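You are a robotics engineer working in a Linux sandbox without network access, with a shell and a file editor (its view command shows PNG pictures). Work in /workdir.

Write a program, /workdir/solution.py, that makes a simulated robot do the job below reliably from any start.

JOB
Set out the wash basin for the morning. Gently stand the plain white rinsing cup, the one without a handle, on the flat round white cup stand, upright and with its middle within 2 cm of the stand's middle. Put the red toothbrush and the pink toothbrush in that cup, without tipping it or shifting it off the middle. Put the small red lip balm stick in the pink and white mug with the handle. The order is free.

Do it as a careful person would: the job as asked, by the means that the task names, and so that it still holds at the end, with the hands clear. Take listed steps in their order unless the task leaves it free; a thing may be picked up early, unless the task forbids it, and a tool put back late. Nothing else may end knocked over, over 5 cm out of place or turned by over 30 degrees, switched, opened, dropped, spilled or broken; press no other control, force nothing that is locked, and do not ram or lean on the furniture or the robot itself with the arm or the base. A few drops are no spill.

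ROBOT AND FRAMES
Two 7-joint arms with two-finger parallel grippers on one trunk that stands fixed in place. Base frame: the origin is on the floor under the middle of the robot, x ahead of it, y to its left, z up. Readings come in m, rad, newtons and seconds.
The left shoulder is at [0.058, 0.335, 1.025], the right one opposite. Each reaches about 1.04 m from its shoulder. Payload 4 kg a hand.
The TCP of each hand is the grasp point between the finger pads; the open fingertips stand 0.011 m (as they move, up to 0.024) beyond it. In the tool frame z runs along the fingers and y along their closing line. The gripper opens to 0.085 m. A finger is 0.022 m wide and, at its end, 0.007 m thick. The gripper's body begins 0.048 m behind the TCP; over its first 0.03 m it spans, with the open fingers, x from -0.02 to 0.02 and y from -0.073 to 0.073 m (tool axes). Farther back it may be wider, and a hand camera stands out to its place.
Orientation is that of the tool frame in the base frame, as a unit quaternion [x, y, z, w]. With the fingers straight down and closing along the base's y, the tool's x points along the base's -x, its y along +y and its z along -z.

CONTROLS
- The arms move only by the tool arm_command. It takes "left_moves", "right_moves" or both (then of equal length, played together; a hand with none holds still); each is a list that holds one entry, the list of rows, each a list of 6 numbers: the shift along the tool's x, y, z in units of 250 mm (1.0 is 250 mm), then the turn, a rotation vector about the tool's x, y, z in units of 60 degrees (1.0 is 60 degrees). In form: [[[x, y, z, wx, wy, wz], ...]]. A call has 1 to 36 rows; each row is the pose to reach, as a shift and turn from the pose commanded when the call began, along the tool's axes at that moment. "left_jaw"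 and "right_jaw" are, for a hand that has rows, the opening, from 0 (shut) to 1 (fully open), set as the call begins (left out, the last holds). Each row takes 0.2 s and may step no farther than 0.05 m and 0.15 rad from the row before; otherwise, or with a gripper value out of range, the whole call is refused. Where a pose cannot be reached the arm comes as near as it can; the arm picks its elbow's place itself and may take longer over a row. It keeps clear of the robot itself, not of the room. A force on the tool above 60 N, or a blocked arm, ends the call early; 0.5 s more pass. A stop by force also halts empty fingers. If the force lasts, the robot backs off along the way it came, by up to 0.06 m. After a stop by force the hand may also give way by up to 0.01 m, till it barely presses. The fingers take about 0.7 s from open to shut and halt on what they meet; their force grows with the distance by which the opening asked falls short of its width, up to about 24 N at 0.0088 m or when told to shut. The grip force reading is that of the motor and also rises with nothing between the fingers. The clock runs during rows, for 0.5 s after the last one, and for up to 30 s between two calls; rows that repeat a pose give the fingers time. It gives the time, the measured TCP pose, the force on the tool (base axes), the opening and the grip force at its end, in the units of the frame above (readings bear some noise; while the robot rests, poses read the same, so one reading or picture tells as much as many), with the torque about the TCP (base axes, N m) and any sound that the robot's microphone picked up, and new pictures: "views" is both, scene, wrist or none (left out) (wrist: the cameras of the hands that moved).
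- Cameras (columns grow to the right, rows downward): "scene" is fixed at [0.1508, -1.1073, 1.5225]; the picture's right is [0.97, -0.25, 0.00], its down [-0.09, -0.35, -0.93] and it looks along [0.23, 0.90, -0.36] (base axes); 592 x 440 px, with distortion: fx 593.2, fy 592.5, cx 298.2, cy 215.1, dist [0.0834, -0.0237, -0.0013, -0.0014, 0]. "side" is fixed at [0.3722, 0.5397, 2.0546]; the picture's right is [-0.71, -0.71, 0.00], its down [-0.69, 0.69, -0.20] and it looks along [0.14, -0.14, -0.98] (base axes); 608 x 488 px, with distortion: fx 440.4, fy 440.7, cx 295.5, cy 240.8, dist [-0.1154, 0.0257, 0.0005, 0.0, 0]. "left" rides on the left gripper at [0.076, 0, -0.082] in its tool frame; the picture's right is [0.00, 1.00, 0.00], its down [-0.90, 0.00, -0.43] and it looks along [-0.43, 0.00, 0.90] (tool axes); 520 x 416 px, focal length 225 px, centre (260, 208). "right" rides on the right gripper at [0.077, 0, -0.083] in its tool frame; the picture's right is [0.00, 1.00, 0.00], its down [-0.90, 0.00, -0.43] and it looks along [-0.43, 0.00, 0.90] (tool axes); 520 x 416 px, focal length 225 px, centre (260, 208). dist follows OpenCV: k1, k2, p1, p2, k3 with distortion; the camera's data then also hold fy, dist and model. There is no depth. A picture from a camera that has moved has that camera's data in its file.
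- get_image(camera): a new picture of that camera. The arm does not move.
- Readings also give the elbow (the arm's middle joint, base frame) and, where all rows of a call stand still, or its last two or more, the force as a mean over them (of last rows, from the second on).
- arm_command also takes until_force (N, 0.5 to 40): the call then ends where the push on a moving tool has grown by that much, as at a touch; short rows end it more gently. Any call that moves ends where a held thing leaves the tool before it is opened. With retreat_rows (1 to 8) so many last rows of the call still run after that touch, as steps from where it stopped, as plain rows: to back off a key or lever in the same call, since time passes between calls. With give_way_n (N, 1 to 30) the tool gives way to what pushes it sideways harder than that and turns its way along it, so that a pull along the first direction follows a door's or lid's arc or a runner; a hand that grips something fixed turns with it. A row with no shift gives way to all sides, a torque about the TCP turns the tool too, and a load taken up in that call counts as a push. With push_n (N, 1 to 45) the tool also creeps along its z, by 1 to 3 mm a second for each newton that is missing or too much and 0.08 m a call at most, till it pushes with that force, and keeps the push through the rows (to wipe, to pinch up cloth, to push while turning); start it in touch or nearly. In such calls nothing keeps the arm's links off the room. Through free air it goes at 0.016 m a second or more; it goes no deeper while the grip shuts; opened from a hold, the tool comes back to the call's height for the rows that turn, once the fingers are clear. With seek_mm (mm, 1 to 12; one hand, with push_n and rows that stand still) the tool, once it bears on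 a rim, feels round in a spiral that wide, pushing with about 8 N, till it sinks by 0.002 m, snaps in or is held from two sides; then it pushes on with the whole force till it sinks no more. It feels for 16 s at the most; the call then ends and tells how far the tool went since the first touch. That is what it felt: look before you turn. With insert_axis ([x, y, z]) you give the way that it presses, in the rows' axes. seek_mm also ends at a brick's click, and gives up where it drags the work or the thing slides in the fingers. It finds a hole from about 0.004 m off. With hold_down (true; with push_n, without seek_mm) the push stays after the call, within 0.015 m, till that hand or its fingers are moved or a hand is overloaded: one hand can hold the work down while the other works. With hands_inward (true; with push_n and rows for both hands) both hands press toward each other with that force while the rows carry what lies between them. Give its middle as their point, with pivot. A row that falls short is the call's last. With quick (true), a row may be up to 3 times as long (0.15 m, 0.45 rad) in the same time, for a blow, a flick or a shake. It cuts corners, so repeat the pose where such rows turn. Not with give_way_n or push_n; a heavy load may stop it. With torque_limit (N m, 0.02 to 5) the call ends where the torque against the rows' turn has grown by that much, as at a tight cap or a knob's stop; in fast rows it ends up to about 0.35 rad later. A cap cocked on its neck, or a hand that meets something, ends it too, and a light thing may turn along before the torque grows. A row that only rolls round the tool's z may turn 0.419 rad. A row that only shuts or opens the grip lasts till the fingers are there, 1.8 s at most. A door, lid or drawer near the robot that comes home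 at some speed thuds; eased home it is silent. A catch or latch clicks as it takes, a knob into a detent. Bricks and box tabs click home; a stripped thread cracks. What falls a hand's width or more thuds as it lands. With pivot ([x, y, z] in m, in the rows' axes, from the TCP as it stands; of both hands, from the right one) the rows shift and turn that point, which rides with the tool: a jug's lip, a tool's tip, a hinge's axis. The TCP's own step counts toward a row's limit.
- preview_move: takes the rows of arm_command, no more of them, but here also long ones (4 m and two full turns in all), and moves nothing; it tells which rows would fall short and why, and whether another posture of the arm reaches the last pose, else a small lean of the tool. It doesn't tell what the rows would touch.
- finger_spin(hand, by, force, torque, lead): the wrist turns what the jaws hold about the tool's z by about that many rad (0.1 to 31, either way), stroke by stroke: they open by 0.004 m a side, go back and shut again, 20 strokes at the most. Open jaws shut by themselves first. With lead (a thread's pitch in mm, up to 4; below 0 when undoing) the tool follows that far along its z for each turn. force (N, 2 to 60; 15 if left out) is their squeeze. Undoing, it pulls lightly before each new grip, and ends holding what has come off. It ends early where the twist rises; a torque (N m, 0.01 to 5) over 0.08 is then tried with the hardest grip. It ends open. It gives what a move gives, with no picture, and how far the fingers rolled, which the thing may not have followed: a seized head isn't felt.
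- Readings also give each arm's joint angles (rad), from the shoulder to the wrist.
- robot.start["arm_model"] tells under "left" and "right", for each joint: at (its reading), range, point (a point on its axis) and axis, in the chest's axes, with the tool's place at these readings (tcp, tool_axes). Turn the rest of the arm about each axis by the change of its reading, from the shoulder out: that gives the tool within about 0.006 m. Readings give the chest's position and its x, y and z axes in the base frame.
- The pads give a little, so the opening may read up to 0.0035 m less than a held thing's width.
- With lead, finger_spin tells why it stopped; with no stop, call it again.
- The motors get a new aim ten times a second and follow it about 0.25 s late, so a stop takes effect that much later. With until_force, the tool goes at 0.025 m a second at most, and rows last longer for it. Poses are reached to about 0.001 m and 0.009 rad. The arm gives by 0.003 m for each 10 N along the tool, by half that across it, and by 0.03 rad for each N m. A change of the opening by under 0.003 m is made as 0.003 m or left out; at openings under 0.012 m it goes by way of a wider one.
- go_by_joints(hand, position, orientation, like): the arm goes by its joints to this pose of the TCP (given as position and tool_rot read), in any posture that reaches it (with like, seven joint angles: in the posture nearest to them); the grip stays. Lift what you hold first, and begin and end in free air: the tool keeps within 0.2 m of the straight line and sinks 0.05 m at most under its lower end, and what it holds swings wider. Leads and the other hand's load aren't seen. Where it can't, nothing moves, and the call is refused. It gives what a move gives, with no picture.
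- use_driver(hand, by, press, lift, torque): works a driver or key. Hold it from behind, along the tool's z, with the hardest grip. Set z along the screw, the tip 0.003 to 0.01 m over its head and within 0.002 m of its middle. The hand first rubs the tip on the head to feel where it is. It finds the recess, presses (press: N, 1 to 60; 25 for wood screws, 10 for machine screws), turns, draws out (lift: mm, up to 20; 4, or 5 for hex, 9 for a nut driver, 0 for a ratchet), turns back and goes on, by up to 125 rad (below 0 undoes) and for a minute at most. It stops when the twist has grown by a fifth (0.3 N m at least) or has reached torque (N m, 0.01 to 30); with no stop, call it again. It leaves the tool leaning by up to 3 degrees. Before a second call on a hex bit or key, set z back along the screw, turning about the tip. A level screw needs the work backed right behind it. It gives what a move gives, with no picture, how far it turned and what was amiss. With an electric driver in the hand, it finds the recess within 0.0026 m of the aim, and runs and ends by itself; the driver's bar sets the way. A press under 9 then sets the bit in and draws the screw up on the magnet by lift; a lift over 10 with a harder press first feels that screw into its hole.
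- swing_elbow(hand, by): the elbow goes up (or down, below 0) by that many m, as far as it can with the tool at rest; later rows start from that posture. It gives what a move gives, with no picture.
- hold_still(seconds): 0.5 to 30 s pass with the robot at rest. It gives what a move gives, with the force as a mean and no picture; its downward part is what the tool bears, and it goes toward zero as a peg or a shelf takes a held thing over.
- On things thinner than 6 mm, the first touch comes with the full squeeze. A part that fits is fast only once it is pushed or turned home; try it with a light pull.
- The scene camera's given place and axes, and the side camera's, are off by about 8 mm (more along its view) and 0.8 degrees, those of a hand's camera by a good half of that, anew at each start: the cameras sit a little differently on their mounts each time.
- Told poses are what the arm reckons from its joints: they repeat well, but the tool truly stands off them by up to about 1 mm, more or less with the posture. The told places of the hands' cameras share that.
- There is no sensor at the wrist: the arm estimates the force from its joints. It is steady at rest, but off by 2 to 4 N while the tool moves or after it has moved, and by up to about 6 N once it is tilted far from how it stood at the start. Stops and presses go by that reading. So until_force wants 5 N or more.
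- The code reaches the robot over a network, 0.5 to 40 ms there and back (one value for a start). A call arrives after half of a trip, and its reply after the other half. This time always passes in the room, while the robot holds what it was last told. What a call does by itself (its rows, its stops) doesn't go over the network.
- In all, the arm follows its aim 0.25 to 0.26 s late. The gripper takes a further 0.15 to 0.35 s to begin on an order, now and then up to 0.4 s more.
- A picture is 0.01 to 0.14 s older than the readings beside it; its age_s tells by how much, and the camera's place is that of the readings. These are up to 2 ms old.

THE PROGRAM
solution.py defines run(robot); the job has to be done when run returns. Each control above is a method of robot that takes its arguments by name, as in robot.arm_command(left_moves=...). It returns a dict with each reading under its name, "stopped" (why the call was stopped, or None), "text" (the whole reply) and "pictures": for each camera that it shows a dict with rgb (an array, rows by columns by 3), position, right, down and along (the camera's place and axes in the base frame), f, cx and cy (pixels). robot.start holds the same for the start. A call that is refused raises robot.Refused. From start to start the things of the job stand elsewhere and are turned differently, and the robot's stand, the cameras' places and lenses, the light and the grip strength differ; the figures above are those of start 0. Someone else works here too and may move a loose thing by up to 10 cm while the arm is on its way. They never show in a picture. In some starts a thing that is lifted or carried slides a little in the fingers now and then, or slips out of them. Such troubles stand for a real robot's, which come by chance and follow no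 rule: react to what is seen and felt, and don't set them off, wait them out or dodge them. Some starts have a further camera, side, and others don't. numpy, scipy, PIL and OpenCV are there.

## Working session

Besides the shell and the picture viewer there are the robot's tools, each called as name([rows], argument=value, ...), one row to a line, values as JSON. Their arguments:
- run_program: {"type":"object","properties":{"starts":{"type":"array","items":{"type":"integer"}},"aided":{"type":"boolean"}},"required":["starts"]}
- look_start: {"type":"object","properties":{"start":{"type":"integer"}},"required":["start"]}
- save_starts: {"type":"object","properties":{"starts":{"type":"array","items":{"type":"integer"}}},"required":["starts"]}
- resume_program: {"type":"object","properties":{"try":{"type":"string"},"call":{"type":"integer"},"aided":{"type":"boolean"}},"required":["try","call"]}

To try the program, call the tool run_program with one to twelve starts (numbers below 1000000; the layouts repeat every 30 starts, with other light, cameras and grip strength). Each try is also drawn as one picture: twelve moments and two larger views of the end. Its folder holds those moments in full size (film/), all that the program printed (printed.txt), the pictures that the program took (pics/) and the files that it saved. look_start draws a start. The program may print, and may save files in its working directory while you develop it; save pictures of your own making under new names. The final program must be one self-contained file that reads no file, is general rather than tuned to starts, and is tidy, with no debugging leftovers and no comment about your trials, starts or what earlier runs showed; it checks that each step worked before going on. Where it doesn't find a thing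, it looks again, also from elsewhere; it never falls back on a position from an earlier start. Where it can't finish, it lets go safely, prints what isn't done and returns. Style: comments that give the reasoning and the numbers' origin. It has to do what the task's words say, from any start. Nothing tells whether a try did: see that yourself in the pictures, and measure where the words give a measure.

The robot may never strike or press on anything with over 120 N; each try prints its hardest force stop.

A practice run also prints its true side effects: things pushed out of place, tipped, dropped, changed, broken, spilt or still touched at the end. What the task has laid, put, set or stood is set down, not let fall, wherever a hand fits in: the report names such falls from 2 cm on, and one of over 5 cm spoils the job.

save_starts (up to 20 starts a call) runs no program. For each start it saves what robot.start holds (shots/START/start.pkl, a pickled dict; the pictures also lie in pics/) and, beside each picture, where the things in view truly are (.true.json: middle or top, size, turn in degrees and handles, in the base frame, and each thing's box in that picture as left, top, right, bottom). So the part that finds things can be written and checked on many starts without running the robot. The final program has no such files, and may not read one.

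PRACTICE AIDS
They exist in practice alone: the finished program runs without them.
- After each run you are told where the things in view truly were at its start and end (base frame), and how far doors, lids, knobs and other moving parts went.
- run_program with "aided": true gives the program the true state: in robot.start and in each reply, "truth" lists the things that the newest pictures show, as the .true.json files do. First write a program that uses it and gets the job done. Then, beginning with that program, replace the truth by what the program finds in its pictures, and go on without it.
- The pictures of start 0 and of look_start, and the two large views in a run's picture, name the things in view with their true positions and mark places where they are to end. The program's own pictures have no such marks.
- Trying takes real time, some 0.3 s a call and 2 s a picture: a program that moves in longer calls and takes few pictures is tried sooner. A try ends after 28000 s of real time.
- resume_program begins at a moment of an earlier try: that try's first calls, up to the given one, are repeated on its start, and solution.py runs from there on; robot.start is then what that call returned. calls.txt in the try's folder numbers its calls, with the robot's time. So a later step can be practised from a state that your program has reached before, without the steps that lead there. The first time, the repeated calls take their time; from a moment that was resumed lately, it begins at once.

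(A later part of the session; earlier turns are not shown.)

View /workdir/v/a.png

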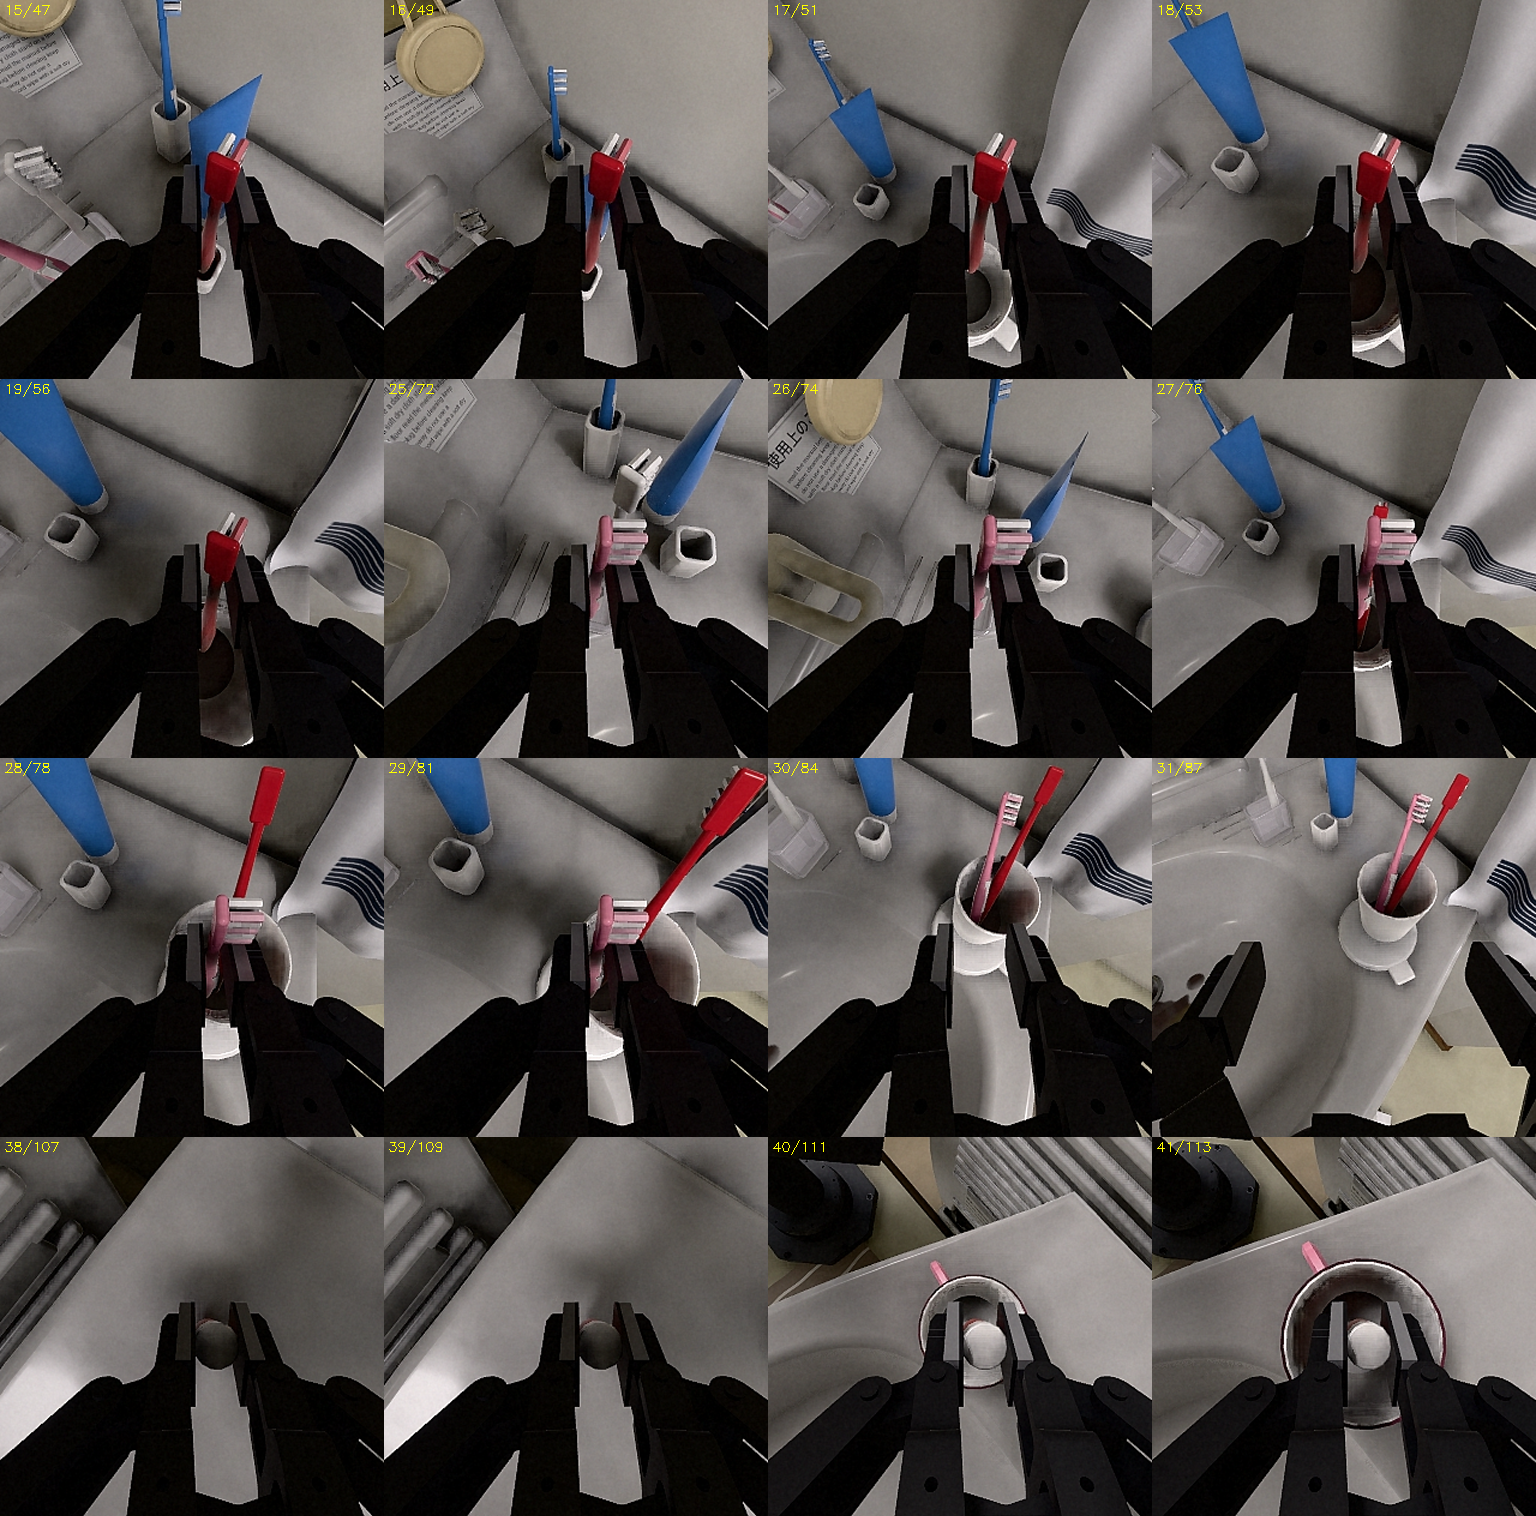

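```bash
cd /workdir && ls && ls src dev runs && wc -l src/*.py dev/*.py && cat src/a_geom.py
```

```text
__pycache__
ba.py
build.sh
common.py
crop.py
dev
grid.py
lm.py
logs.py
m1.py
m2.py
mont.py
ortho.py
ov.py
pics
runs
shots
solution.py
src
start0
tab.py
tri.py
v
dev:
aided.py
all.sh
fake.py
kin.py
rec.py
t1.py
t2.py
t3.py
tour.py
why.py

runs:
003_start1
004_start11
005_start1
006_start1
007_start10
007_start2
007_start3
007_start4
008_start32
008_start36
008_start37
008_start38
008_start39
008_start41
008_start44
008_start50

src:
a_geom.py
b_arm.py
d_job.py
  271 src/a_geom.py
  275 src/b_arm.py
  246 src/d_job.py
   37 dev/aided.py
   79 dev/fake.py
   34 dev/kin.py
   25 dev/rec.py
   22 dev/t1.py
   39 dev/t2.py
   36 dev/t3.py
   25 dev/tour.py
   22 dev/why.py
 1111 total
"""Sets out the wash basin: cup on its stand, two toothbrushes in it, lip balm in the mug.

The program finds the basin in the pictures and works in the basin's frame: origin on the
floor under the middle of the bowl, x towards the mirror, y to the left, z up, in metres.
Each step starts from a fresh look and ends with one, so a thing that was moved or has
slipped is simply taken up again from where it is seen.
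"""
from dataclasses import dataclass

import cv2
import numpy as np
from scipy import ndimage
from scipy.optimize import least_squares
from scipy.spatial.transform import Rotation

UP = np.array([0.0, 0.0, 1.0])


class Setback(Exception):
    """A step did not go as planned; the hand is empty and the step may be tried anew."""


# ---------------------------------------------------------------- poses

def unit(v):
    v = np.asarray(v, float)
    return v / np.maximum(np.linalg.norm(v, axis=-1, keepdims=True), 1e-12)


def turn(rotation_vector):
    v = np.asarray(rotation_vector, float)
    return Rotation.from_rotvec(v.reshape(-1, 3)).as_matrix().reshape(v.shape[:-1] + (3, 3))


def turn_of(matrix):
    return Rotation.from_matrix(matrix.reshape(-1, 3, 3)).as_rotvec().reshape(matrix.shape[:-1])


def turn_between(a, b):
    """The least turn that brings direction a to direction b."""
    axis = np.cross(a, b)
    angle = np.arctan2(np.linalg.norm(axis, axis=-1), np.sum(a * b, axis=-1))
    return turn(unit(axis) * angle[..., None])


def make_pose(position, axes=np.eye(3)):
    """4 x 4 pose(s); like the other helpers it takes whole arrays of them."""
    position = np.asarray(position, float)
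    pose = np.zeros(np.broadcast_shapes(position.shape[:-1], axes.shape[:-2]) + (4, 4))
    pose[..., :3, :3], pose[..., :3, 3], pose[..., 3, 3] = axes, position, 1.0
    return pose


def carry(pose, points):
    """Points (n, 3) given in a pose's axes, seen from outside: (..., n, 3)."""
    return np.asarray(points) @ np.swapaxes(pose[..., :3, :3], -1, -2) + pose[..., None, :3, 3]


def shifted(pose, by):
    return make_pose(pose[..., :3, 3] + by, pose[..., :3, :3])


def backed(pose, distance):
    """The tool drawn back along its fingers."""
    return shifted(pose, -distance * pose[..., :3, 2])


def between(a, b, shares):
    """Poses on the straight way from a to b: (..., len(shares), 4, 4)."""
    shares = np.asarray(shares, float)[:, None]
    a, b = a[..., None, :, :], b[..., None, :, :]
    swing = turn_of(np.swapaxes(a[..., :3, :3], -1, -2) @ b[..., :3, :3])
    return make_pose(a[..., :3, 3] + shares * (b - a)[..., :3, 3], a[..., :3, :3] @ turn(shares * swing))


def level(heading):
    """The level direction with this heading (degrees from x)."""
    heading = np.radians(heading)
    return np.stack([np.cos(heading), np.sin(heading), 0 * heading], -1)


def heading_of(direction):
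    return np.degrees(np.arctan2(direction[..., 1], direction[..., 0]))


def aim(heading, pitch):
    """Tool axes with the fingers pitched down by so many degrees, jaws level, camera on top."""
    ahead, pitch = level(heading), np.radians(np.asarray(pitch, float))[..., None]
    z = ahead * np.cos(pitch) - UP * np.sin(pitch)
    x = ahead * np.sin(pitch) + UP * np.cos(pitch)
    return np.stack([x, np.cross(z, x), z], -1)


def combinations(*values):
    return [grid.ravel() for grid in np.meshgrid(*values, indexing='ij')]


# ---------------------------------------------------------------- shapes
# A shape is a function that tells how far points are from it.

def box(x, y, z):
    low, high = np.array([x, y, z], float).T

    def distance(p):
        out = np.maximum(low - p, p - high)
        return np.linalg.norm(np.maximum(out, 0), axis=-1) + np.minimum(out.max(-1), 0)
    return distance


def rod(a, b, radius):
    a, along = np.asarray(a, float), np.subtract(b, a)

    def distance(p):
        share = np.clip((p - a) @ along / (along @ along), 0, 1)
        return np.linalg.norm(p - a - share[..., None] * along, axis=-1) - radius
    return distance


def turned_shape(foot, axis, profile, wall):
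    """A hollow round thing, from its wall's line as (radius, height) points."""
    pieces = [rod(a, b, wall / 2) for a, b in zip(profile, profile[1:])]

    def distance(p):
        height = (p - foot) @ axis
        radius = np.linalg.norm(p - foot - height[..., None] * axis, axis=-1)
        return np.min([piece(np.stack([radius, height], -1)) for piece in pieces], axis=0)
    return distance


def clearance(centres, radii, shapes):
    """The least gap between a set of balls (..., n, 3) and the shapes."""
    return np.min([(shape(centres) - radii).min(-1) for shape in shapes], axis=0)


# ---------------------------------------------------------------- the basin and what is round it
# Measured by triangulation with the hand camera; counter, bowl and wall also by touch.

COUNTER = 0.790
BOWL_FLOOR = 0.643


def bowl_share(p):
    """0 in the middle of the bowl, 1 on its rim, a rounded oblong of 0.38 by 0.58 m."""
    return np.cbrt(np.abs(p[..., 0] / 0.192) ** 3 + np.abs(p[..., 1] / 0.288) ** 3)


def surface_height(p):
    """The bowl's floor is flat over its inner 55 % and then curves up to the counter."""
    return BOWL_FLOOR + (COUNTER - BOWL_FLOOR) * np.clip((bowl_share(p) - 0.55) / 0.45, 0, 1) ** 2.2


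def front_edge(y):
    """The counter's front bows out towards the user."""
    return -0.238 + np.interp(np.abs(y), [0, 0.1, 0.2, 0.3, 0.4, 0.5], [0, 0.007, 0.027, 0.057, 0.09, 0.123])


def on_basin(p, margin=0.0):
    x, y = p[..., 0], p[..., 1]
    return (x > front_edge(y) + margin) & (x < 0.26 - margin) & (np.abs(y) < 0.5 - margin)


def basin_top(p):
    """Height over the counter or bowl; on the bowl's steep wall the true gap is about half of it."""
    share = bowl_share(p)
    over = (p[..., 2] - surface_height(p)) * np.where((share > 0.7) & (share < 1), 0.55, 1.0)
    return np.maximum(over, front_edge(p[..., 1]) - p[..., 0])


def splashback(p):
    """It leans back by 30 degrees from the counter's rear edge."""
    return (0.25 - p[..., 0]) * 0.866 + (p[..., 2] - COUNTER) * 0.5


ROOM = [
    basin_top,
    splashback,
    box((0.31, 1), (-1, 1), (0, 3)),                     # back wall
    box((-0.37, 1), (-1, -0.501), (0, 3)),               # side wall
    box((-0.225, -0.082), (-0.6, -0.425), (0.74, 1.27)),  # hanging towel
    box((-0.26, -0.045), (-0.6, -0.435), (1.22, 1.45)),  # towel ring
    box((-0.50, 0.3), (0.522, 1.2), (0, 1.04)),          # washing machine
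    box((-0.30, 0.1), (0.57, 1.2), (1.0, 1.13)),         # tissue box on it
    box((0.21, 1), (-1, 1), (1.10, 3)),                  # mirror cabinet
    box((0.16, 1), (0.26, 0.51), (1.11, 3)),             # its left door, which stands ajar
    box((0.225, 1), (-0.33, 0.06), (0, 0.875)),          # ledge of the tap
    rod((0.185, -0.064, 0.912), (0.28, -0.064, 0.92), 0.033),   # spout
    rod((0.205, -0.268, 0.93), (0.28, -0.268, 0.91), 0.028),    # tap lever
    rod((0.263, 0.022, 0.86), (0.263, 0.022, 0.89), 0.015),     # drain knob
    rod((0.281, -0.392, 0.948), (0.29, -0.392, 1.0), 0.04),     # hanging sponge
    # Keep-out zones for the toiletries that are no part of the job.
    rod((0.105, -0.398, 0.80), (0.105, -0.398, 0.89), 0.019),   # toothpaste tube
    box((0.097, 0.113), (-0.425, -0.371), (0.87, 0.946)),       # its flat end
    rod((0.171, -0.430, 0.80), (0.171, -0.430, 0.965), 0.012),  # blue toothbrush
    rod((0.143, -0.316, 0.80), (0.144, -0.317, 0.947), 0.007),  # white toothbrush
    box((0.162, 0.236), (0.225, 0.315), (0.7, 0.815)),          # soap
]


# ---------------------------------------------------------------- the things of the job

@dataclass(frozen=True)
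class Kind:
    """Measures of a thing: length from foot to top, radius at the foot and at the top."""
    name: str
    length: float
    foot_radius: float
    top_radius: float
    floor: float = 0.0      # height of a vessel's inner floor; 0 for a solid thing


CUP = Kind('rinsing cup', 0.085, 0.028, 0.0365, floor=0.004)
MUG = Kind('mug', 0.060, 0.028, 0.036, floor=0.004)
STAND = Kind('cup stand', 0.012, 0.046, 0.046)
RED = Kind('red toothbrush', 0.175, 0.006, 0.006)
PINK = Kind('pink toothbrush', 0.155, 0.006, 0.006)
BALM = Kind('lip balm', 0.068, 0.0085, 0.0085)


@dataclass
class Thing:
    """Every thing of the job is round or thin, so its foot and its axis tell how it lies."""
    kind: Kind
    foot: np.ndarray
    axis: np.ndarray

    def at(self, height):
        return self.foot + np.multiply.outer(height, self.axis)

    @property
    def top(self):
        return self.at(self.kind.length)

    @property
    def middle(self):
        return self.at(self.kind.length / 2)

    @property
    def tilt(self):
        return np.degrees(np.arccos(np.clip(self.axis[2], -1, 1)))

    def moved(self, pose):
        return Thing(self.kind, carry(pose, [self.foot])[0], pose[:3, :3] @ self.axis)

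    def apart(self, other):
        return max(np.linalg.norm(self.foot - other.foot), np.linalg.norm(self.top - other.top))

    def ring(self, height, radius, count=48):
        """Points round the axis, and the outward direction at each."""
        outward = level(np.arange(count) * 360 / count) @ turn_between(UP, self.axis).T
        return self.at(height) + radius * outward, outward

    def shape(self):
        kind = self.kind
        if kind.floor:
            profile = [(0, 0.003), (kind.foot_radius - 0.002, 0.003), (kind.top_radius - 0.002, kind.length - 0.002)]
            return turned_shape(self.foot, self.axis, profile, 0.004)
        if kind is STAND:
            return turned_shape(self.foot, self.axis, [(0, 0.006), (kind.top_radius - 0.006, 0.006)], kind.length)
        radius = kind.top_radius
        return rod(self.at(radius / 2), self.at(kind.length - radius / 2), radius)

    def balls(self):
        """The thing as rows of x, y, z, radius, for when it rides in the hand."""
        kind = self.kind
        if kind.floor:
            rings = [self.ring(0.003 + share * (kind.length - 0.006), radius - 0.003, 16)[0] for share, radius
                     in zip((0, 0.5, 1), np.linspace(kind.foot_radius, kind.top_radius, 3))]
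            return np.c_[np.vstack(rings), np.full(48, 0.003)]
        radius = kind.top_radius
        centres = self.at(np.arange(radius, kind.length, 0.012))
        return np.c_[centres, np.full(len(centres), radius)]
```

```bash
cd /workdir && cat src/b_arm.py
```

```text
# ---------------------------------------------------------------- the arms

FULL_OPENING = 0.085
UPPER_ARM, FOREARM, WRIST_TO_TCP = 0.421, 0.314, 0.310     # from the arm model's joint points
LINK_RADIUS = 0.055


def fingertip(opening):
    """How far the tips stand beyond the TCP: they swing on links of 57 mm (0.011 open, 0.024 shut)."""
    return np.sqrt(0.0572 ** 2 - (opening / 2 - 0.0048) ** 2) - 0.033


def hand_balls(opening):
    """Fingers, palm, camera and wrist as rows of x, y, z, radius in the tool's axes.

    The measures come from the robot's description and from its pictures.
    """
    inner, tip = opening / 2, fingertip(opening)
    knuckle = np.array([inner + 0.008, tip - 0.048])
    heel = knuckle + (0.018, -0.007)
    crank = np.array([0.055, -0.067]) + np.array([0.007, -0.024]) * opening / FULL_OPENING
    links = [((inner + 0.0035, tip - 0.0035), (inner + 0.0035, tip - 0.034), 5, (-0.0075, 0, 0.0075), 0.0035),
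             ((inner + 0.008, tip - 0.014), knuckle + (0.002, 0.008), 3, (0,), 0.007),
             (knuckle, (0.0127, -0.081), 5, (-0.013, 0, 0.013), 0.0065),
             (heel, crank, 5, (-0.007, 0.007), 0.007)]
    balls = [(x, side * y, z, radius) for a, b, count, xs, radius in links
             for y, z in np.linspace(a, b, count) for x in xs for side in (-1, 1)]
    balls += [(0, y, -0.056, 0.008) for y in (-0.009, 0, 0.009)]                          # palm plate
    balls += [(x, y, -0.086, 0.02) for x in (-0.017, 0.017) for y in (-0.02, 0.02)]       # palm
    balls += [(0, 0, -0.11, 0.04), (0, 0, -0.14, 0.043), (-0.047, 0, -0.107, 0.022)]      # body, plug
    balls += [(0, 0, z, 0.048) for z in (-0.18, -0.22, -0.26)] + [(0, 0, -WRIST_TO_TCP, 0.065)]
    balls += [(0.086, 0, -0.098, 0.026), (0.055, 0, -0.112, 0.016)]                       # camera, bracket
    balls += [(0.058, y, -0.158, 0.02) for y in (-0.03, 0, 0.03)]                         # wrist housing
    return np.array(balls)


def euler_angles(axes):
    """The turns about z, y and z again that give these axes, the middle one positive."""
    return np.stack([np.arctan2(axes[..., 1, 2], axes[..., 0, 2]), np.arccos(np.clip(axes[..., 2, 2], -1, 1)),
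                     np.arctan2(axes[..., 2, 1], -axes[..., 2, 0])], -1)


class Chain:
    """One arm's joints in the base frame, built from the robot's own arm model."""

    def __init__(self, start, name):
        model = start['arm_model'][name]
        chest = make_pose(start['chest position'], np.array(start['chest axes'], float).T)
        self.zero, self.stops = np.array(model['at']), np.array(model['range'])
        self.points = carry(chest, model['point'])
        self.axes = unit(np.array(model['axis']) @ chest[:3, :3].T)
        self.tool = chest @ make_pose(model['tcp'], Rotation.from_matrix(np.array(model['tool_axes']).T).as_matrix())
        self.senses = np.sign(self.forward(np.zeros(7))[2].sum(1))      # the two arms are mirror images

    def forward(self, angles):
        """The tool's pose, and a point and the axis of each joint."""
        spins = turn(self.axes * (angles - self.zero)[..., None])
        links = make_pose(self.points - (spins @ self.points[:, :, None])[..., 0], spins)
        for joint in range(1, 7):
            links[..., joint, :, :] = links[..., joint - 1, :, :] @ links[..., joint, :, :]
        points = carry(links, self.points[:, None])[..., 0, :]
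        return links[..., 6, :, :] @ self.tool, points, (links[..., :3, :3] @ self.axes[:, :, None])[..., 0]

    def room(self, angles):
        """How far the nearest joint is from its stop; below zero beyond it."""
        return np.minimum(angles - self.stops[:, 0], self.stops[:, 1] - angles).min(-1)

    def posture(self, poses, swivel):
        """Joint angles for tool poses, and the span from shoulder to wrist.

        The elbow is swung to the left of its highest place by the swivel. This is the ideal arm,
        with ball joints for shoulder and wrist; the real one differs by a centimetre.
        """
        reach = backed(poses, WRIST_TO_TCP)[..., :3, 3] - self.points[1]
        span, along = np.linalg.norm(reach, axis=-1, keepdims=True), unit(reach)
        ahead = np.minimum((UPPER_ARM ** 2 - FOREARM ** 2 + span ** 2) / (2 * span), UPPER_ARM - 1e-4)
        upward = unit(UP - along[..., 2:] * along)
        outward = np.cos(swivel) * upward + np.sin(swivel) * np.cross(upward, along)
        elbow = ahead * along + np.sqrt(UPPER_ARM ** 2 - ahead ** 2) * outward
        upper, fore, hinge = unit(elbow), unit(reach - elbow), np.cross(outward, along)
        shoulder_axes, forearm_axes = (np.stack([np.cross(hinge, z), hinge, z], -1) for z in (upper, fore))
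        wrist_axes = np.swapaxes(forearm_axes, -1, -2) @ (poses[..., :3, :3] * (-1, -1, 1))
        bend = np.arccos(np.clip(np.sum(upper * fore, axis=-1, keepdims=True), -1, 1))
        angles = self.senses * np.concatenate([euler_angles(shoulder_axes), bend, euler_angles(wrist_axes)], -1)
        flipped = (angles * (1, 1, 1, 1, 1, -1, 1) + np.pi * np.array([1, 1, 1, 1, 2, 1, 2])) % (2 * np.pi) - np.pi
        return np.where((self.room(flipped) > self.room(angles) + 0.1)[..., None], flipped, angles), span[..., 0]

    def solve(self, goal, angles):
        """The least change of the joints that reaches the goal, as the arm itself does; None if none."""
        for _ in range(60):
            pose, points, axes = self.forward(angles)
            miss = np.r_[goal[:3, 3] - pose[:3, 3], 0.3 * turn_of(goal[:3, :3] @ pose[:3, :3].T)]
            if np.linalg.norm(miss) < 5e-4:
                return angles
            jacobian = np.vstack([np.cross(axes, pose[:3, 3] - points).T, 0.3 * axes.T])
            step = jacobian.T @ np.linalg.solve(jacobian @ jacobian.T + 1e-4 * np.eye(6), miss)
            angles = np.clip(angles + step * min(1, 0.3 / np.abs(step).max()), *self.stops.T)
        return None

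    def follow(self, poses, angles):
        """The postures that the arm will take along a row of poses; None if it would fall short."""
        postures = []
        for pose in poses:
            angles = self.solve(pose, angles)
            if angles is None:
                return None
            postures.append(angles)
        return np.array(postures)


class Body:
    """The robot, its newest readings, and where it stands before the basin."""

    def __init__(self, robot):
        self.robot, self.readings = robot, robot.start
        self.base = np.eye(4)       # the base frame's pose in the basin frame

    def call(self, control, **arguments):
        self.readings = getattr(self.robot, control)(**arguments)
        return self.readings


class Hand:
    """One arm with its gripper, commanded in the basin frame."""

    FREE, LADEN, NEAR, TOUCHING = 0.035, 0.018, 0.008, 0.0015      # metres a row of 0.2 s

    def __init__(self, body, name):
        self.body, self.name = body, name
        self.chain = Chain(body.robot.start, name)
        self.swivel = 0.0       # where the elbow is to be kept, see Chain.posture

    def read(self, what):
        return np.array(self.body.readings[f'{self.name}_{what}'], float)

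    @property
    def pose(self):
        return self.body.base @ make_pose(self.read('position'), Rotation.from_quat(self.read('tool_rot')).as_matrix())

    @property
    def opening(self):
        return float(np.clip(self.read('grip_width'), 0, FULL_OPENING))

    @property
    def shoulder(self):
        return carry(self.body.base, self.chain.points[1:2])[0]

    def in_base(self, poses):
        return np.linalg.inv(self.body.base) @ poses

    def links(self, angles):
        """The tool's pose, and points along upper arm and forearm."""
        tool, points, _ = self.chain.forward(angles)
        shoulder, elbow, wrist = (points[..., joint, :] for joint in (1, 3, 5))
        line = np.concatenate([np.linspace(shoulder, elbow, 5, axis=-2)[..., 2:, :],
                               np.linspace(elbow, wrist, 5, axis=-2)[..., 1:, :]], axis=-2)
        return self.body.base @ tool, carry(self.body.base, line)

    def shapes(self):
        tool, line = self.links(self.read('joint angles'))
        corners = [self.shoulder, line[2], line[-1], tool[:3, 3]]
        return [rod(a, b, 0.08) for a, b in zip(corners, corners[1:])]

    def strain(self, poses):
        """A cost, in metres, for tool poses that the arm reaches badly or not at all."""
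        angles, span = self.chain.posture(self.in_base(poses), self.swivel)
        short = np.maximum(span - 0.72, 0) + 0.3 * np.maximum(0.2 - self.chain.room(angles), 0)     # 0.735 m stretched
        crowding = np.maximum(0.03 - clearance(self.links(angles)[1], LINK_RADIUS, ROOM), 0)
        return 2 * short + crowding + 0.01 * np.maximum(1 - np.abs(angles[..., 5]) / 0.4, 0)     # a straight wrist may flip

    def steps(self, goals, step, start=None):
        """Poses a row apart that lead through the goals; a row turns by 0.14 rad at most."""
        poses = [self.pose if start is None else start]
        for goal in goals:
            change = np.linalg.inv(poses[-1]) @ goal
            count = max(np.linalg.norm(change[:3, 3]) / step, np.linalg.norm(turn_of(change[:3, :3])) / min(6 * step, 0.14))
            poses.extend(between(poses[-1], goal, np.linspace(0, 1, int(count) + 2)[1:]))
        return np.array(poses[1:])

    def move(self, goals, step, opening=None, **options):
        """Goes straight through the goals. Tells why it stopped early, or None."""
        poses = self.steps(goals, step)
        for first in range(0, len(poses), 34):
            change = np.linalg.inv(self.pose) @ poses[first:first + 34]
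            rows = np.c_[change[:, :3, 3] / 0.25, turn_of(change[:, :3, :3]) / np.radians(60)].tolist()
            if first + 34 >= len(poses):
                rows += 2 * rows[-1:]       # the arm follows 0.25 s late; let it come to rest
            arguments = {f'{self.name}_moves': [rows], **options}
            if opening is not None:
                arguments[f'{self.name}_jaw'] = float(np.clip(opening / FULL_OPENING, 0, 1))
            stopped = self.body.call('arm_command', **arguments)['stopped']
            if stopped:
                return stopped
        return None

    def move_joints(self, postures):
        """Goes through postures so close together that the robot has no choice of the way."""
        for like in postures:
            tool = self.chain.forward(like)[0]
            try:
                reply = self.body.call('go_by_joints', hand=self.name, position=tool[:3, 3].tolist(), like=like.tolist(),
                                       orientation=Rotation.from_matrix(tool[:3, :3]).as_quat().tolist())
            except self.body.robot.Refused as refusal:
                return str(refusal)
            if reply['stopped'] or np.abs(self.read('joint angles') - like).max() > 0.4:
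                return reply['stopped'] or 'the arm took another posture'
        return None

    def grip(self, opening):
        """Sets the opening with the arm at rest; the fingers may take 1.5 s in all."""
        self.body.call('arm_command', **{f'{self.name}_moves': [[[0.0] * 6] * 6],
                                         f'{self.name}_jaw': float(np.clip(opening / FULL_OPENING, 0, 1))})

    def detours(self, goal, balls, shapes, margin):
        """Lists of poses that end at the goal: the straight way, then ways by two via poses, best first."""
        yield [goal]
        chance, count = np.random.default_rng(0), 150
        offsets = chance.normal(size=(count, 1, 3)) + 0.5 * chance.normal(size=(count, 2, 3))
        thirds = between(self.pose, goal, [1 / 3, 2 / 3])
        vias = shifted(thirds, offsets * np.linspace(0, 0.15, count)[:, None, None])
        corners = np.concatenate([np.tile(self.pose, (count, 1, 1, 1)), vias, np.tile(goal, (count, 1, 1, 1))], axis=1)
        ways = between(corners[:, :-1], corners[:, 1:], np.linspace(0, 1, 8)[1:]).reshape(count, -1, 4, 4)
        lacking = np.maximum(margin - clearance(carry(ways, balls[:, :3]), balls[:, 3], shapes), 0)
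        lengths = np.linalg.norm(np.diff(corners[..., :3, 3], axis=1), axis=-1).sum(1)
        for best in np.argsort(lengths + 30 * (lacking.mean(1) + lacking.max(1)))[:30]:
            yield list(corners[best, 1:])

    def travel(self, goal, balls, shapes, laden, onward):
        """Goes round the shapes to the goal, fit to go on through the onward poses. Tells why not, or None.

        By rows the tool goes straight, but the posture drifts. So rows serve while the joints stay
        off their stops and the elbow near its place; else the arm goes by its joints, which sets it right.
        """
        chain, now, margin = self.chain, self.read('joint angles'), 0.01 if laden else 0.03
        end = chain.solve(self.in_base(goal), chain.posture(self.in_base(goal), self.swivel)[0])
        if end is None:
            return 'out of reach'

        def gap(postures):
            tools, line = self.links(postures)
            return min(clearance(carry(tools, balls[:, :3]), balls[:, 3], shapes).min(),
                       clearance(line, LINK_RADIUS, shapes).min())

        def by_rows(corners):
            way = chain.follow(self.in_base(self.steps(corners, 0.015)), now)
            if way is None or chain.room(way).min() < min(0.1, chain.room(now) - 0.01):
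                return -np.inf
            rest = chain.follow(self.in_base(self.steps([goal, *onward], 0.015, goal)), way[-1])
            if rest is None or chain.room(rest).min() < 0.15 or clearance(self.links(rest)[1], LINK_RADIUS, shapes).min() < 0.01:
                return -np.inf
            return gap(way) if laden or np.abs(way[-1] - end)[[0, 2]].max() < 0.8 else -np.inf

        enough, plans = min(margin, gap(np.array([now, end]))) - 0.002, []
        for number, corners in enumerate(self.detours(goal, balls, shapes, margin)):
            plans.append((by_rows(corners), corners, None))
            if plans[-1][0] < enough and (not laden or number > 10):
                # Every other detour has the elbow up, where it is clear of everything.
                vias = chain.posture(self.in_base(np.array(corners)), self.swivel * (number % 2))[0][:-1]
                stations = np.clip([now, *vias, end], *(chain.stops + (0.03, -0.03)).T)
                plans.append((gap(joint_steps(stations, 0.04)), None, joint_steps(stations, 0.7)))
            if plans[-1][0] >= enough:
                break
        least, corners, postures = max(plans, key=lambda plan: plan[0])
        if least < min(0.002, enough):
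            return 'no clear way'
        if corners is None:
            return self.move_joints(postures) or self.move([goal], self.LADEN)
        return self.move(corners, self.LADEN if laden else self.FREE)


def joint_steps(stations, step):
    """Postures on the straight lines between these, no joint turning by more than the step."""
    return np.vstack([np.linspace(a, b, int(np.abs(b - a).max() / step) + 2)[1:] for a, b in zip(stations, stations[1:])])
```

```bash
cd /workdir && cat src/d_job.py
```

```text
# ---------------------------------------------------------------- choosing grasps and places

STANDOFF = 0.09         # from here the hand camera sees all of a thing, clear of the fingers
ENOUGH = 0.014          # more clearance than this is worth nothing to a plan


def least_gap(poses, balls, shapes):
    """The least clearance over each row of poses (n, m, 4, 4)."""
    return clearance(carry(poses, balls[:, :3]), balls[:, 3], shapes).min(1)


def way_in(poses):
    """Poses along the last stretch to a grasp, or the first stretch away from a place."""
    return between(poses, backed(poses, STANDOFF), np.linspace(0, 1, 7))


def merit(hand, gaps, ways):
    """Clearance up to what is enough, less the arm's strain and any needless sideways approach."""
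    ahead = unit((ways[:, 0, :3, 3] - hand.shoulder) * (1, 1, 0))
    askew = np.abs(np.sum(ahead * ways[:, 0, :3, 1], axis=-1))
    return np.minimum(gaps, ENOUGH) - hand.strain(ways).max(1) - 0.001 * askew


def grasp_options(thing):
    """Tool poses that take a thing across its axis, and the openings to come with."""
    kind = thing.kind
    if kind is CUP:
        # Round the body just under the rim: the cup widens upward, so it hangs safely there.
        height, depth, pitches, openings = kind.length - 0.022, 0.0, (45, 35, 55, 25), (FULL_OPENING,)
    elif kind is BALM:
        # By the cap, so that the fingers can follow it into the mug.
        height, depth, pitches, openings = kind.length - 0.012, 0.008, (55, 45, 65, 35), (0.05, 0.034)
    else:
        # By the neck, under the 25 mm head and near the fingertips, which then stay over the cup's rim.
        height, depth, pitches, openings = kind.length - 0.039, 0.010, (28, 20, 38, 48), (0.04, 0.024)
    heading, pitch = combinations(np.arange(-180, 180, 5), pitches)
    poses = backed(make_pose(thing.at(height), turn_between(UP, thing.axis) @ aim(heading, pitch)), depth)
    return poses, 0.00005 * np.abs(pitch - pitches[0]), openings


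class Job:
    def __init__(self, robot):
        self.body = Body(robot)
        self.hands = {name: Hand(self.body, name) for name in ('left', 'right')}
        self.eyes = Eyes(self.body, self.hands)
        self.things = {}        # where each kind was seen last
        self.holders = []

    def shapes(self, *without):
        return ROOM + self.holders + [thing.shape() for kind, thing in self.things.items() if kind not in without]

    def hand_for(self, place):
        return min(self.hands.values(), key=lambda hand: np.linalg.norm(hand.shoulder - place))

    def travel(self, hand, goal, load=None, opening=None, onward=()):
        """Through free air to a pose, with the thing in hand (given in the tool's axes) if there is one."""
        balls, shapes = hand_balls(hand.opening), self.shapes(load.kind if load else None)
        if load:
            balls = np.vstack([balls, load.balls()])
        shapes += [shape for other in self.hands.values() if other is not hand for shape in other.shapes()]
        shapes.append(rod(*carry(self.body.base, [(0, 0, 0), (0, 0, 1.2)]), 0.1))      # the robot's trunk
        stopped = hand.travel(goal, balls, shapes, load is not None, onward)
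        print('  travel', goal[:3, 3].round(3), 'miss', (hand.pose - goal)[:3, 3].round(4), hand.read('joint angles'), stopped or '')
        if stopped:
            raise Setback(stopped)
        if opening is not None and abs(opening - hand.opening) > 0.004:
            hand.grip(opening)

    def view_pose(self, hand, target, heading, pitch, distance):
        """A clear pose, near the one asked for, from which the fingers point at the target."""
        aside, down, back = combinations(np.arange(-30, 31, 10), np.arange(-20, 21, 10), (0, 0.04, -0.04))
        poses = backed(make_pose(target, aim(heading + aside, pitch + down)), (distance + back)[:, None])
        gaps = least_gap(poses[:, None], hand_balls(FULL_OPENING), self.shapes())
        worth = (np.minimum(gaps, 0.035) - hand.strain(poses)
                 - 0.0002 * np.abs(aside) - 0.00015 * np.abs(down) - 0.05 * np.abs(back))
        return poses[np.argmax(worth)]

    def park(self, hand):
        """Puts the hand before its own shoulder, out of the other arm's way."""
        ahead, aside, _ = hand.read('position')
        if ahead > 0.55 or aside / hand.chain.points[1, 1] < 0.9:
            hand.swivel = 0.0
            self.travel(hand, self.body.base @ make_pose(hand.chain.points[1] + (0.38, 0, 0.11), aim(0, 90)))

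    def turn_to(self, place):
        """Readies the nearer hand over the bowl for work at this place.

        With the elbow up, the forearm slopes much as the fingers must, and the wrist goes through
        its straight pose, where it flips. So the elbow is swung out, to the side of the bowl.
        """
        hand = self.hand_for(place)
        for other in self.hands.values():
            if other is not hand:
                self.park(other)
        hand.swivel = np.radians(50) * np.sign(hand.shoulder[1]) * (place[1] * hand.shoulder[1] < -0.03)
        return hand

    def survey(self, hand, target, headings, pitch, kinds):
        views = []
        for heading in headings:
            self.travel(hand, self.view_pose(hand, target, heading, pitch, 0.24), opening=FULL_OPENING)
            views.append(self.eyes.look(hand))
        for kind in kinds:
            self.things[kind] = self.eyes.find(kind, views)

    def plan_grasp(self, hand, thing):
        poses, cost, openings = grasp_options(thing)
        keep = hand.strain(poses) < 0.04
        poses, cost = poses[keep], cost[keep]
        ways = np.concatenate([way_in(poses), between(poses, shifted(poses, 0.06 * UP), [0.3, 0.6, 1])], axis=1)
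        plans = []
        for rank, opening in enumerate(openings):
            balls = hand_balls(opening)
            gaps = least_gap(ways, balls, self.shapes(thing.kind))
            gaps[least_gap(ways[:, :7], balls, [thing.shape()]) < 0.002] = -1
            worth = merit(hand, gaps, ways) - cost - 0.002 * rank
            best = np.argmax(worth)
            plans.append((worth[best], gaps[best], poses[best], opening))
        worth, gap, pose, opening = max(plans, key=lambda plan: plan[0])
        print(f'  grasp {thing.kind.name}: worth {worth:.4f} gap {gap:.4f} heading {heading_of(pose[:3, 2]):.0f} pitch {np.degrees(np.arcsin(-pose[2, 2])):.0f} opening {opening}')
        if worth < -0.003:
            raise Setback(f'no room to take the {thing.kind.name}')
        return pose, opening

    def pick(self, hand, kind):
        """Takes the thing, looking again on the way in. Gives the thing in the tool's axes."""
        for _ in range(4):
            thing = self.things[kind]
            grasp, opening = self.plan_grasp(hand, thing)
            self.travel(hand, backed(grasp, STANDOFF), opening=max(opening, 0.05), onward=[grasp, shifted(grasp, 0.07 * UP)])
            seen = self.things[kind] = self.eyes.find(kind, [self.eyes.look(hand)], thing)
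            if seen.apart(thing) > 0.005:
                continue
            grasp = shifted(grasp, seen.middle - thing.middle)
            hand.move([backed(grasp, 0.045)], Hand.LADEN, opening)
            if self.eyes.find(kind, [self.eyes.look(hand)], seen).apart(seen) > 0.005:
                hand.move([backed(grasp, STANDOFF)], Hand.LADEN)
                self.things[kind] = self.eyes.find(kind, [self.eyes.look(hand)], thing)
                continue
            stopped = hand.move([grasp], Hand.NEAR)
            hand.grip(0)
            print('  gripped', hand.opening, hand.read('gripper_force'), hand.read('force'), stopped)
            return seen.moved(np.linalg.inv(hand.pose))
        raise Setback(f'the {kind.name} does not stay in place')

    def place_options(self, load):
        """Tool poses with the load upright on its support, and with it as it is let go."""
        kind = load.kind
        upright = turn_between(load.axis, UP)
        if kind is CUP:
            support = self.things[STAND].top
        else:
            vessel = self.things[MUG if kind is BALM else CUP]
            support = vessel.at(vessel.kind.floor)
        if kind in (CUP, BALM):
            spin = np.arange(0, 360, 5)
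            feet, leans = np.tile(support, (len(spin), 1)), np.zeros((len(spin), 3))
        else:
            spin, side = combinations(np.arange(0, 360, 10), np.arange(0, 360, 20))
            feet, leans = support + 0.011 * level(side), np.radians(10) * level(side + 90)
        axes = turn(np.radians(spin)[:, None] * UP) @ upright
        leaned = turn(leans) @ axes
        return make_pose(feet - axes @ load.foot, axes), make_pose(feet - leaned @ load.foot, leaned)

    def plan_place(self, hand, load):
        kind = load.kind
        stood, final = self.place_options(load)
        keep = (hand.strain(stood) < 0.04) & (hand.strain(final) < 0.04)
        stood, final = stood[keep], final[keep]
        drop = 0.014 if kind is CUP else (MUG if kind is BALM else CUP).length + 0.01
        opening = FULL_OPENING if kind is CUP else hand.opening + 0.014
        down = np.concatenate([between(stood, shifted(stood, drop * UP), np.linspace(0, 1, 5)),
                               between(stood, final, [0.5, 1])], axis=1)
        away = way_in(final)
        shapes = self.shapes(kind)
        gaps = np.minimum(least_gap(down, hand_balls(hand.opening), shapes), least_gap(away, hand_balls(opening), shapes))
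        cost = 0
        if kind in (RED, PINK):
            others = [s for s in self.shapes(kind, CUP, STAND) if s is not basin_top]
            gaps = np.minimum(gaps, least_gap(down, load.balls(), others))
            lean = unit((final[:, :3, :3] @ load.axis) * (1, 1, 0))
            cost = 0.002 * (1 - np.sum(lean * unit((stood[:, :3, 3] - hand.shoulder) * (1, 1, 0)), axis=-1))
        worth = merit(hand, gaps, np.concatenate([away, down], axis=1)) - cost
        best = np.argmax(worth)
        print(f'  place {kind.name}: worth {worth[best]:.4f} gap {gaps[best]:.4f} heading {heading_of(stood[best, :3, 2]):.0f} lean {heading_of(final[best, :3, :3] @ load.axis):.0f}')
        return stood[best], final[best], drop, opening

    def transfer(self, hand, kind, target):
        load = self.pick(hand, kind)
        self.eyes.look(hand)
        self.eyes.report(hand, load)
        lift = {CUP: 0.026, BALM: 0.015}.get(kind, 0.068)
        print('  lift', hand.move([shifted(hand.pose, lift * UP)], Hand.NEAR), hand.opening)
        self.eyes.look(hand)
        self.eyes.report(hand, load)
        stood, final, drop, opening = self.plan_place(hand, load)
        for _ in range(3):
            self.travel(hand, shifted(stood, drop * UP), load, onward=[stood, final, backed(final, STANDOFF)])
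            before = self.things[target]
            self.things[target] = self.eyes.find(target, [self.eyes.look(hand)], before)
            self.eyes.report(hand, load)
            if self.things[target].apart(before) < 0.003:
                break
            stood, final, drop, opening = self.plan_place(hand, load)
        print('  down', hand.move([shifted(stood, 0.012 * UP)], Hand.NEAR))
        self.eyes.look(hand)
        self.eyes.report(hand, load)
        stopped = hand.move([shifted(stood, -0.005 * UP)], Hand.TOUCHING, until_force=5)
        print('  touch', stopped, (hand.pose - stood)[:3, 3].round(4), hand.read('force'))
        rise = (hand.pose - stood)[2, 3] + 0.001
        hand.move([shifted(stood, rise * UP), shifted(final, rise * UP)], Hand.NEAR)
        self.eyes.look(hand)
        self.eyes.report(hand, load)
        hand.grip(opening)
        hand.move([backed(hand.pose, STANDOFF)], Hand.NEAR)
        self.things[kind] = self.eyes.find(kind, [self.eyes.look(hand)])
        print('  now', self.things[kind])

    def run(self):
        self.eyes.find_basin()
        right = np.array([0.03, -0.36, 0.86])
        hand = self.turn_to(right)
        self.survey(hand, right, (-30, -75, -55), 35, (CUP, STAND, RED, PINK))
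        self.holders = [rod(self.things[kind].foot, self.things[kind].at(height), radius)
                        for kind, height, radius in ((RED, 0.022, 0.017), (PINK, 0.035, 0.02))]
        for kind, target in ((CUP, STAND), (RED, CUP), (PINK, CUP)):
            try:
                self.transfer(hand, kind, target)
            except Setback as why:
                print('SETBACK', why)
                hand.grip(0.04)
            self.survey(hand, right, (-35, -60), 35, (CUP, STAND, RED, PINK))
        left = np.array([0.07, 0.37, 0.82])
        hand = self.turn_to(left)
        self.survey(hand, left, (-10, 45, 15), 55, (MUG, BALM))
        try:
            self.transfer(hand, BALM, MUG)
        except Setback as why:
            print('SETBACK', why)
        self.survey(hand, left, (0, 30), 60, (MUG, BALM))


def run(robot):
    Job(robot).run()
```

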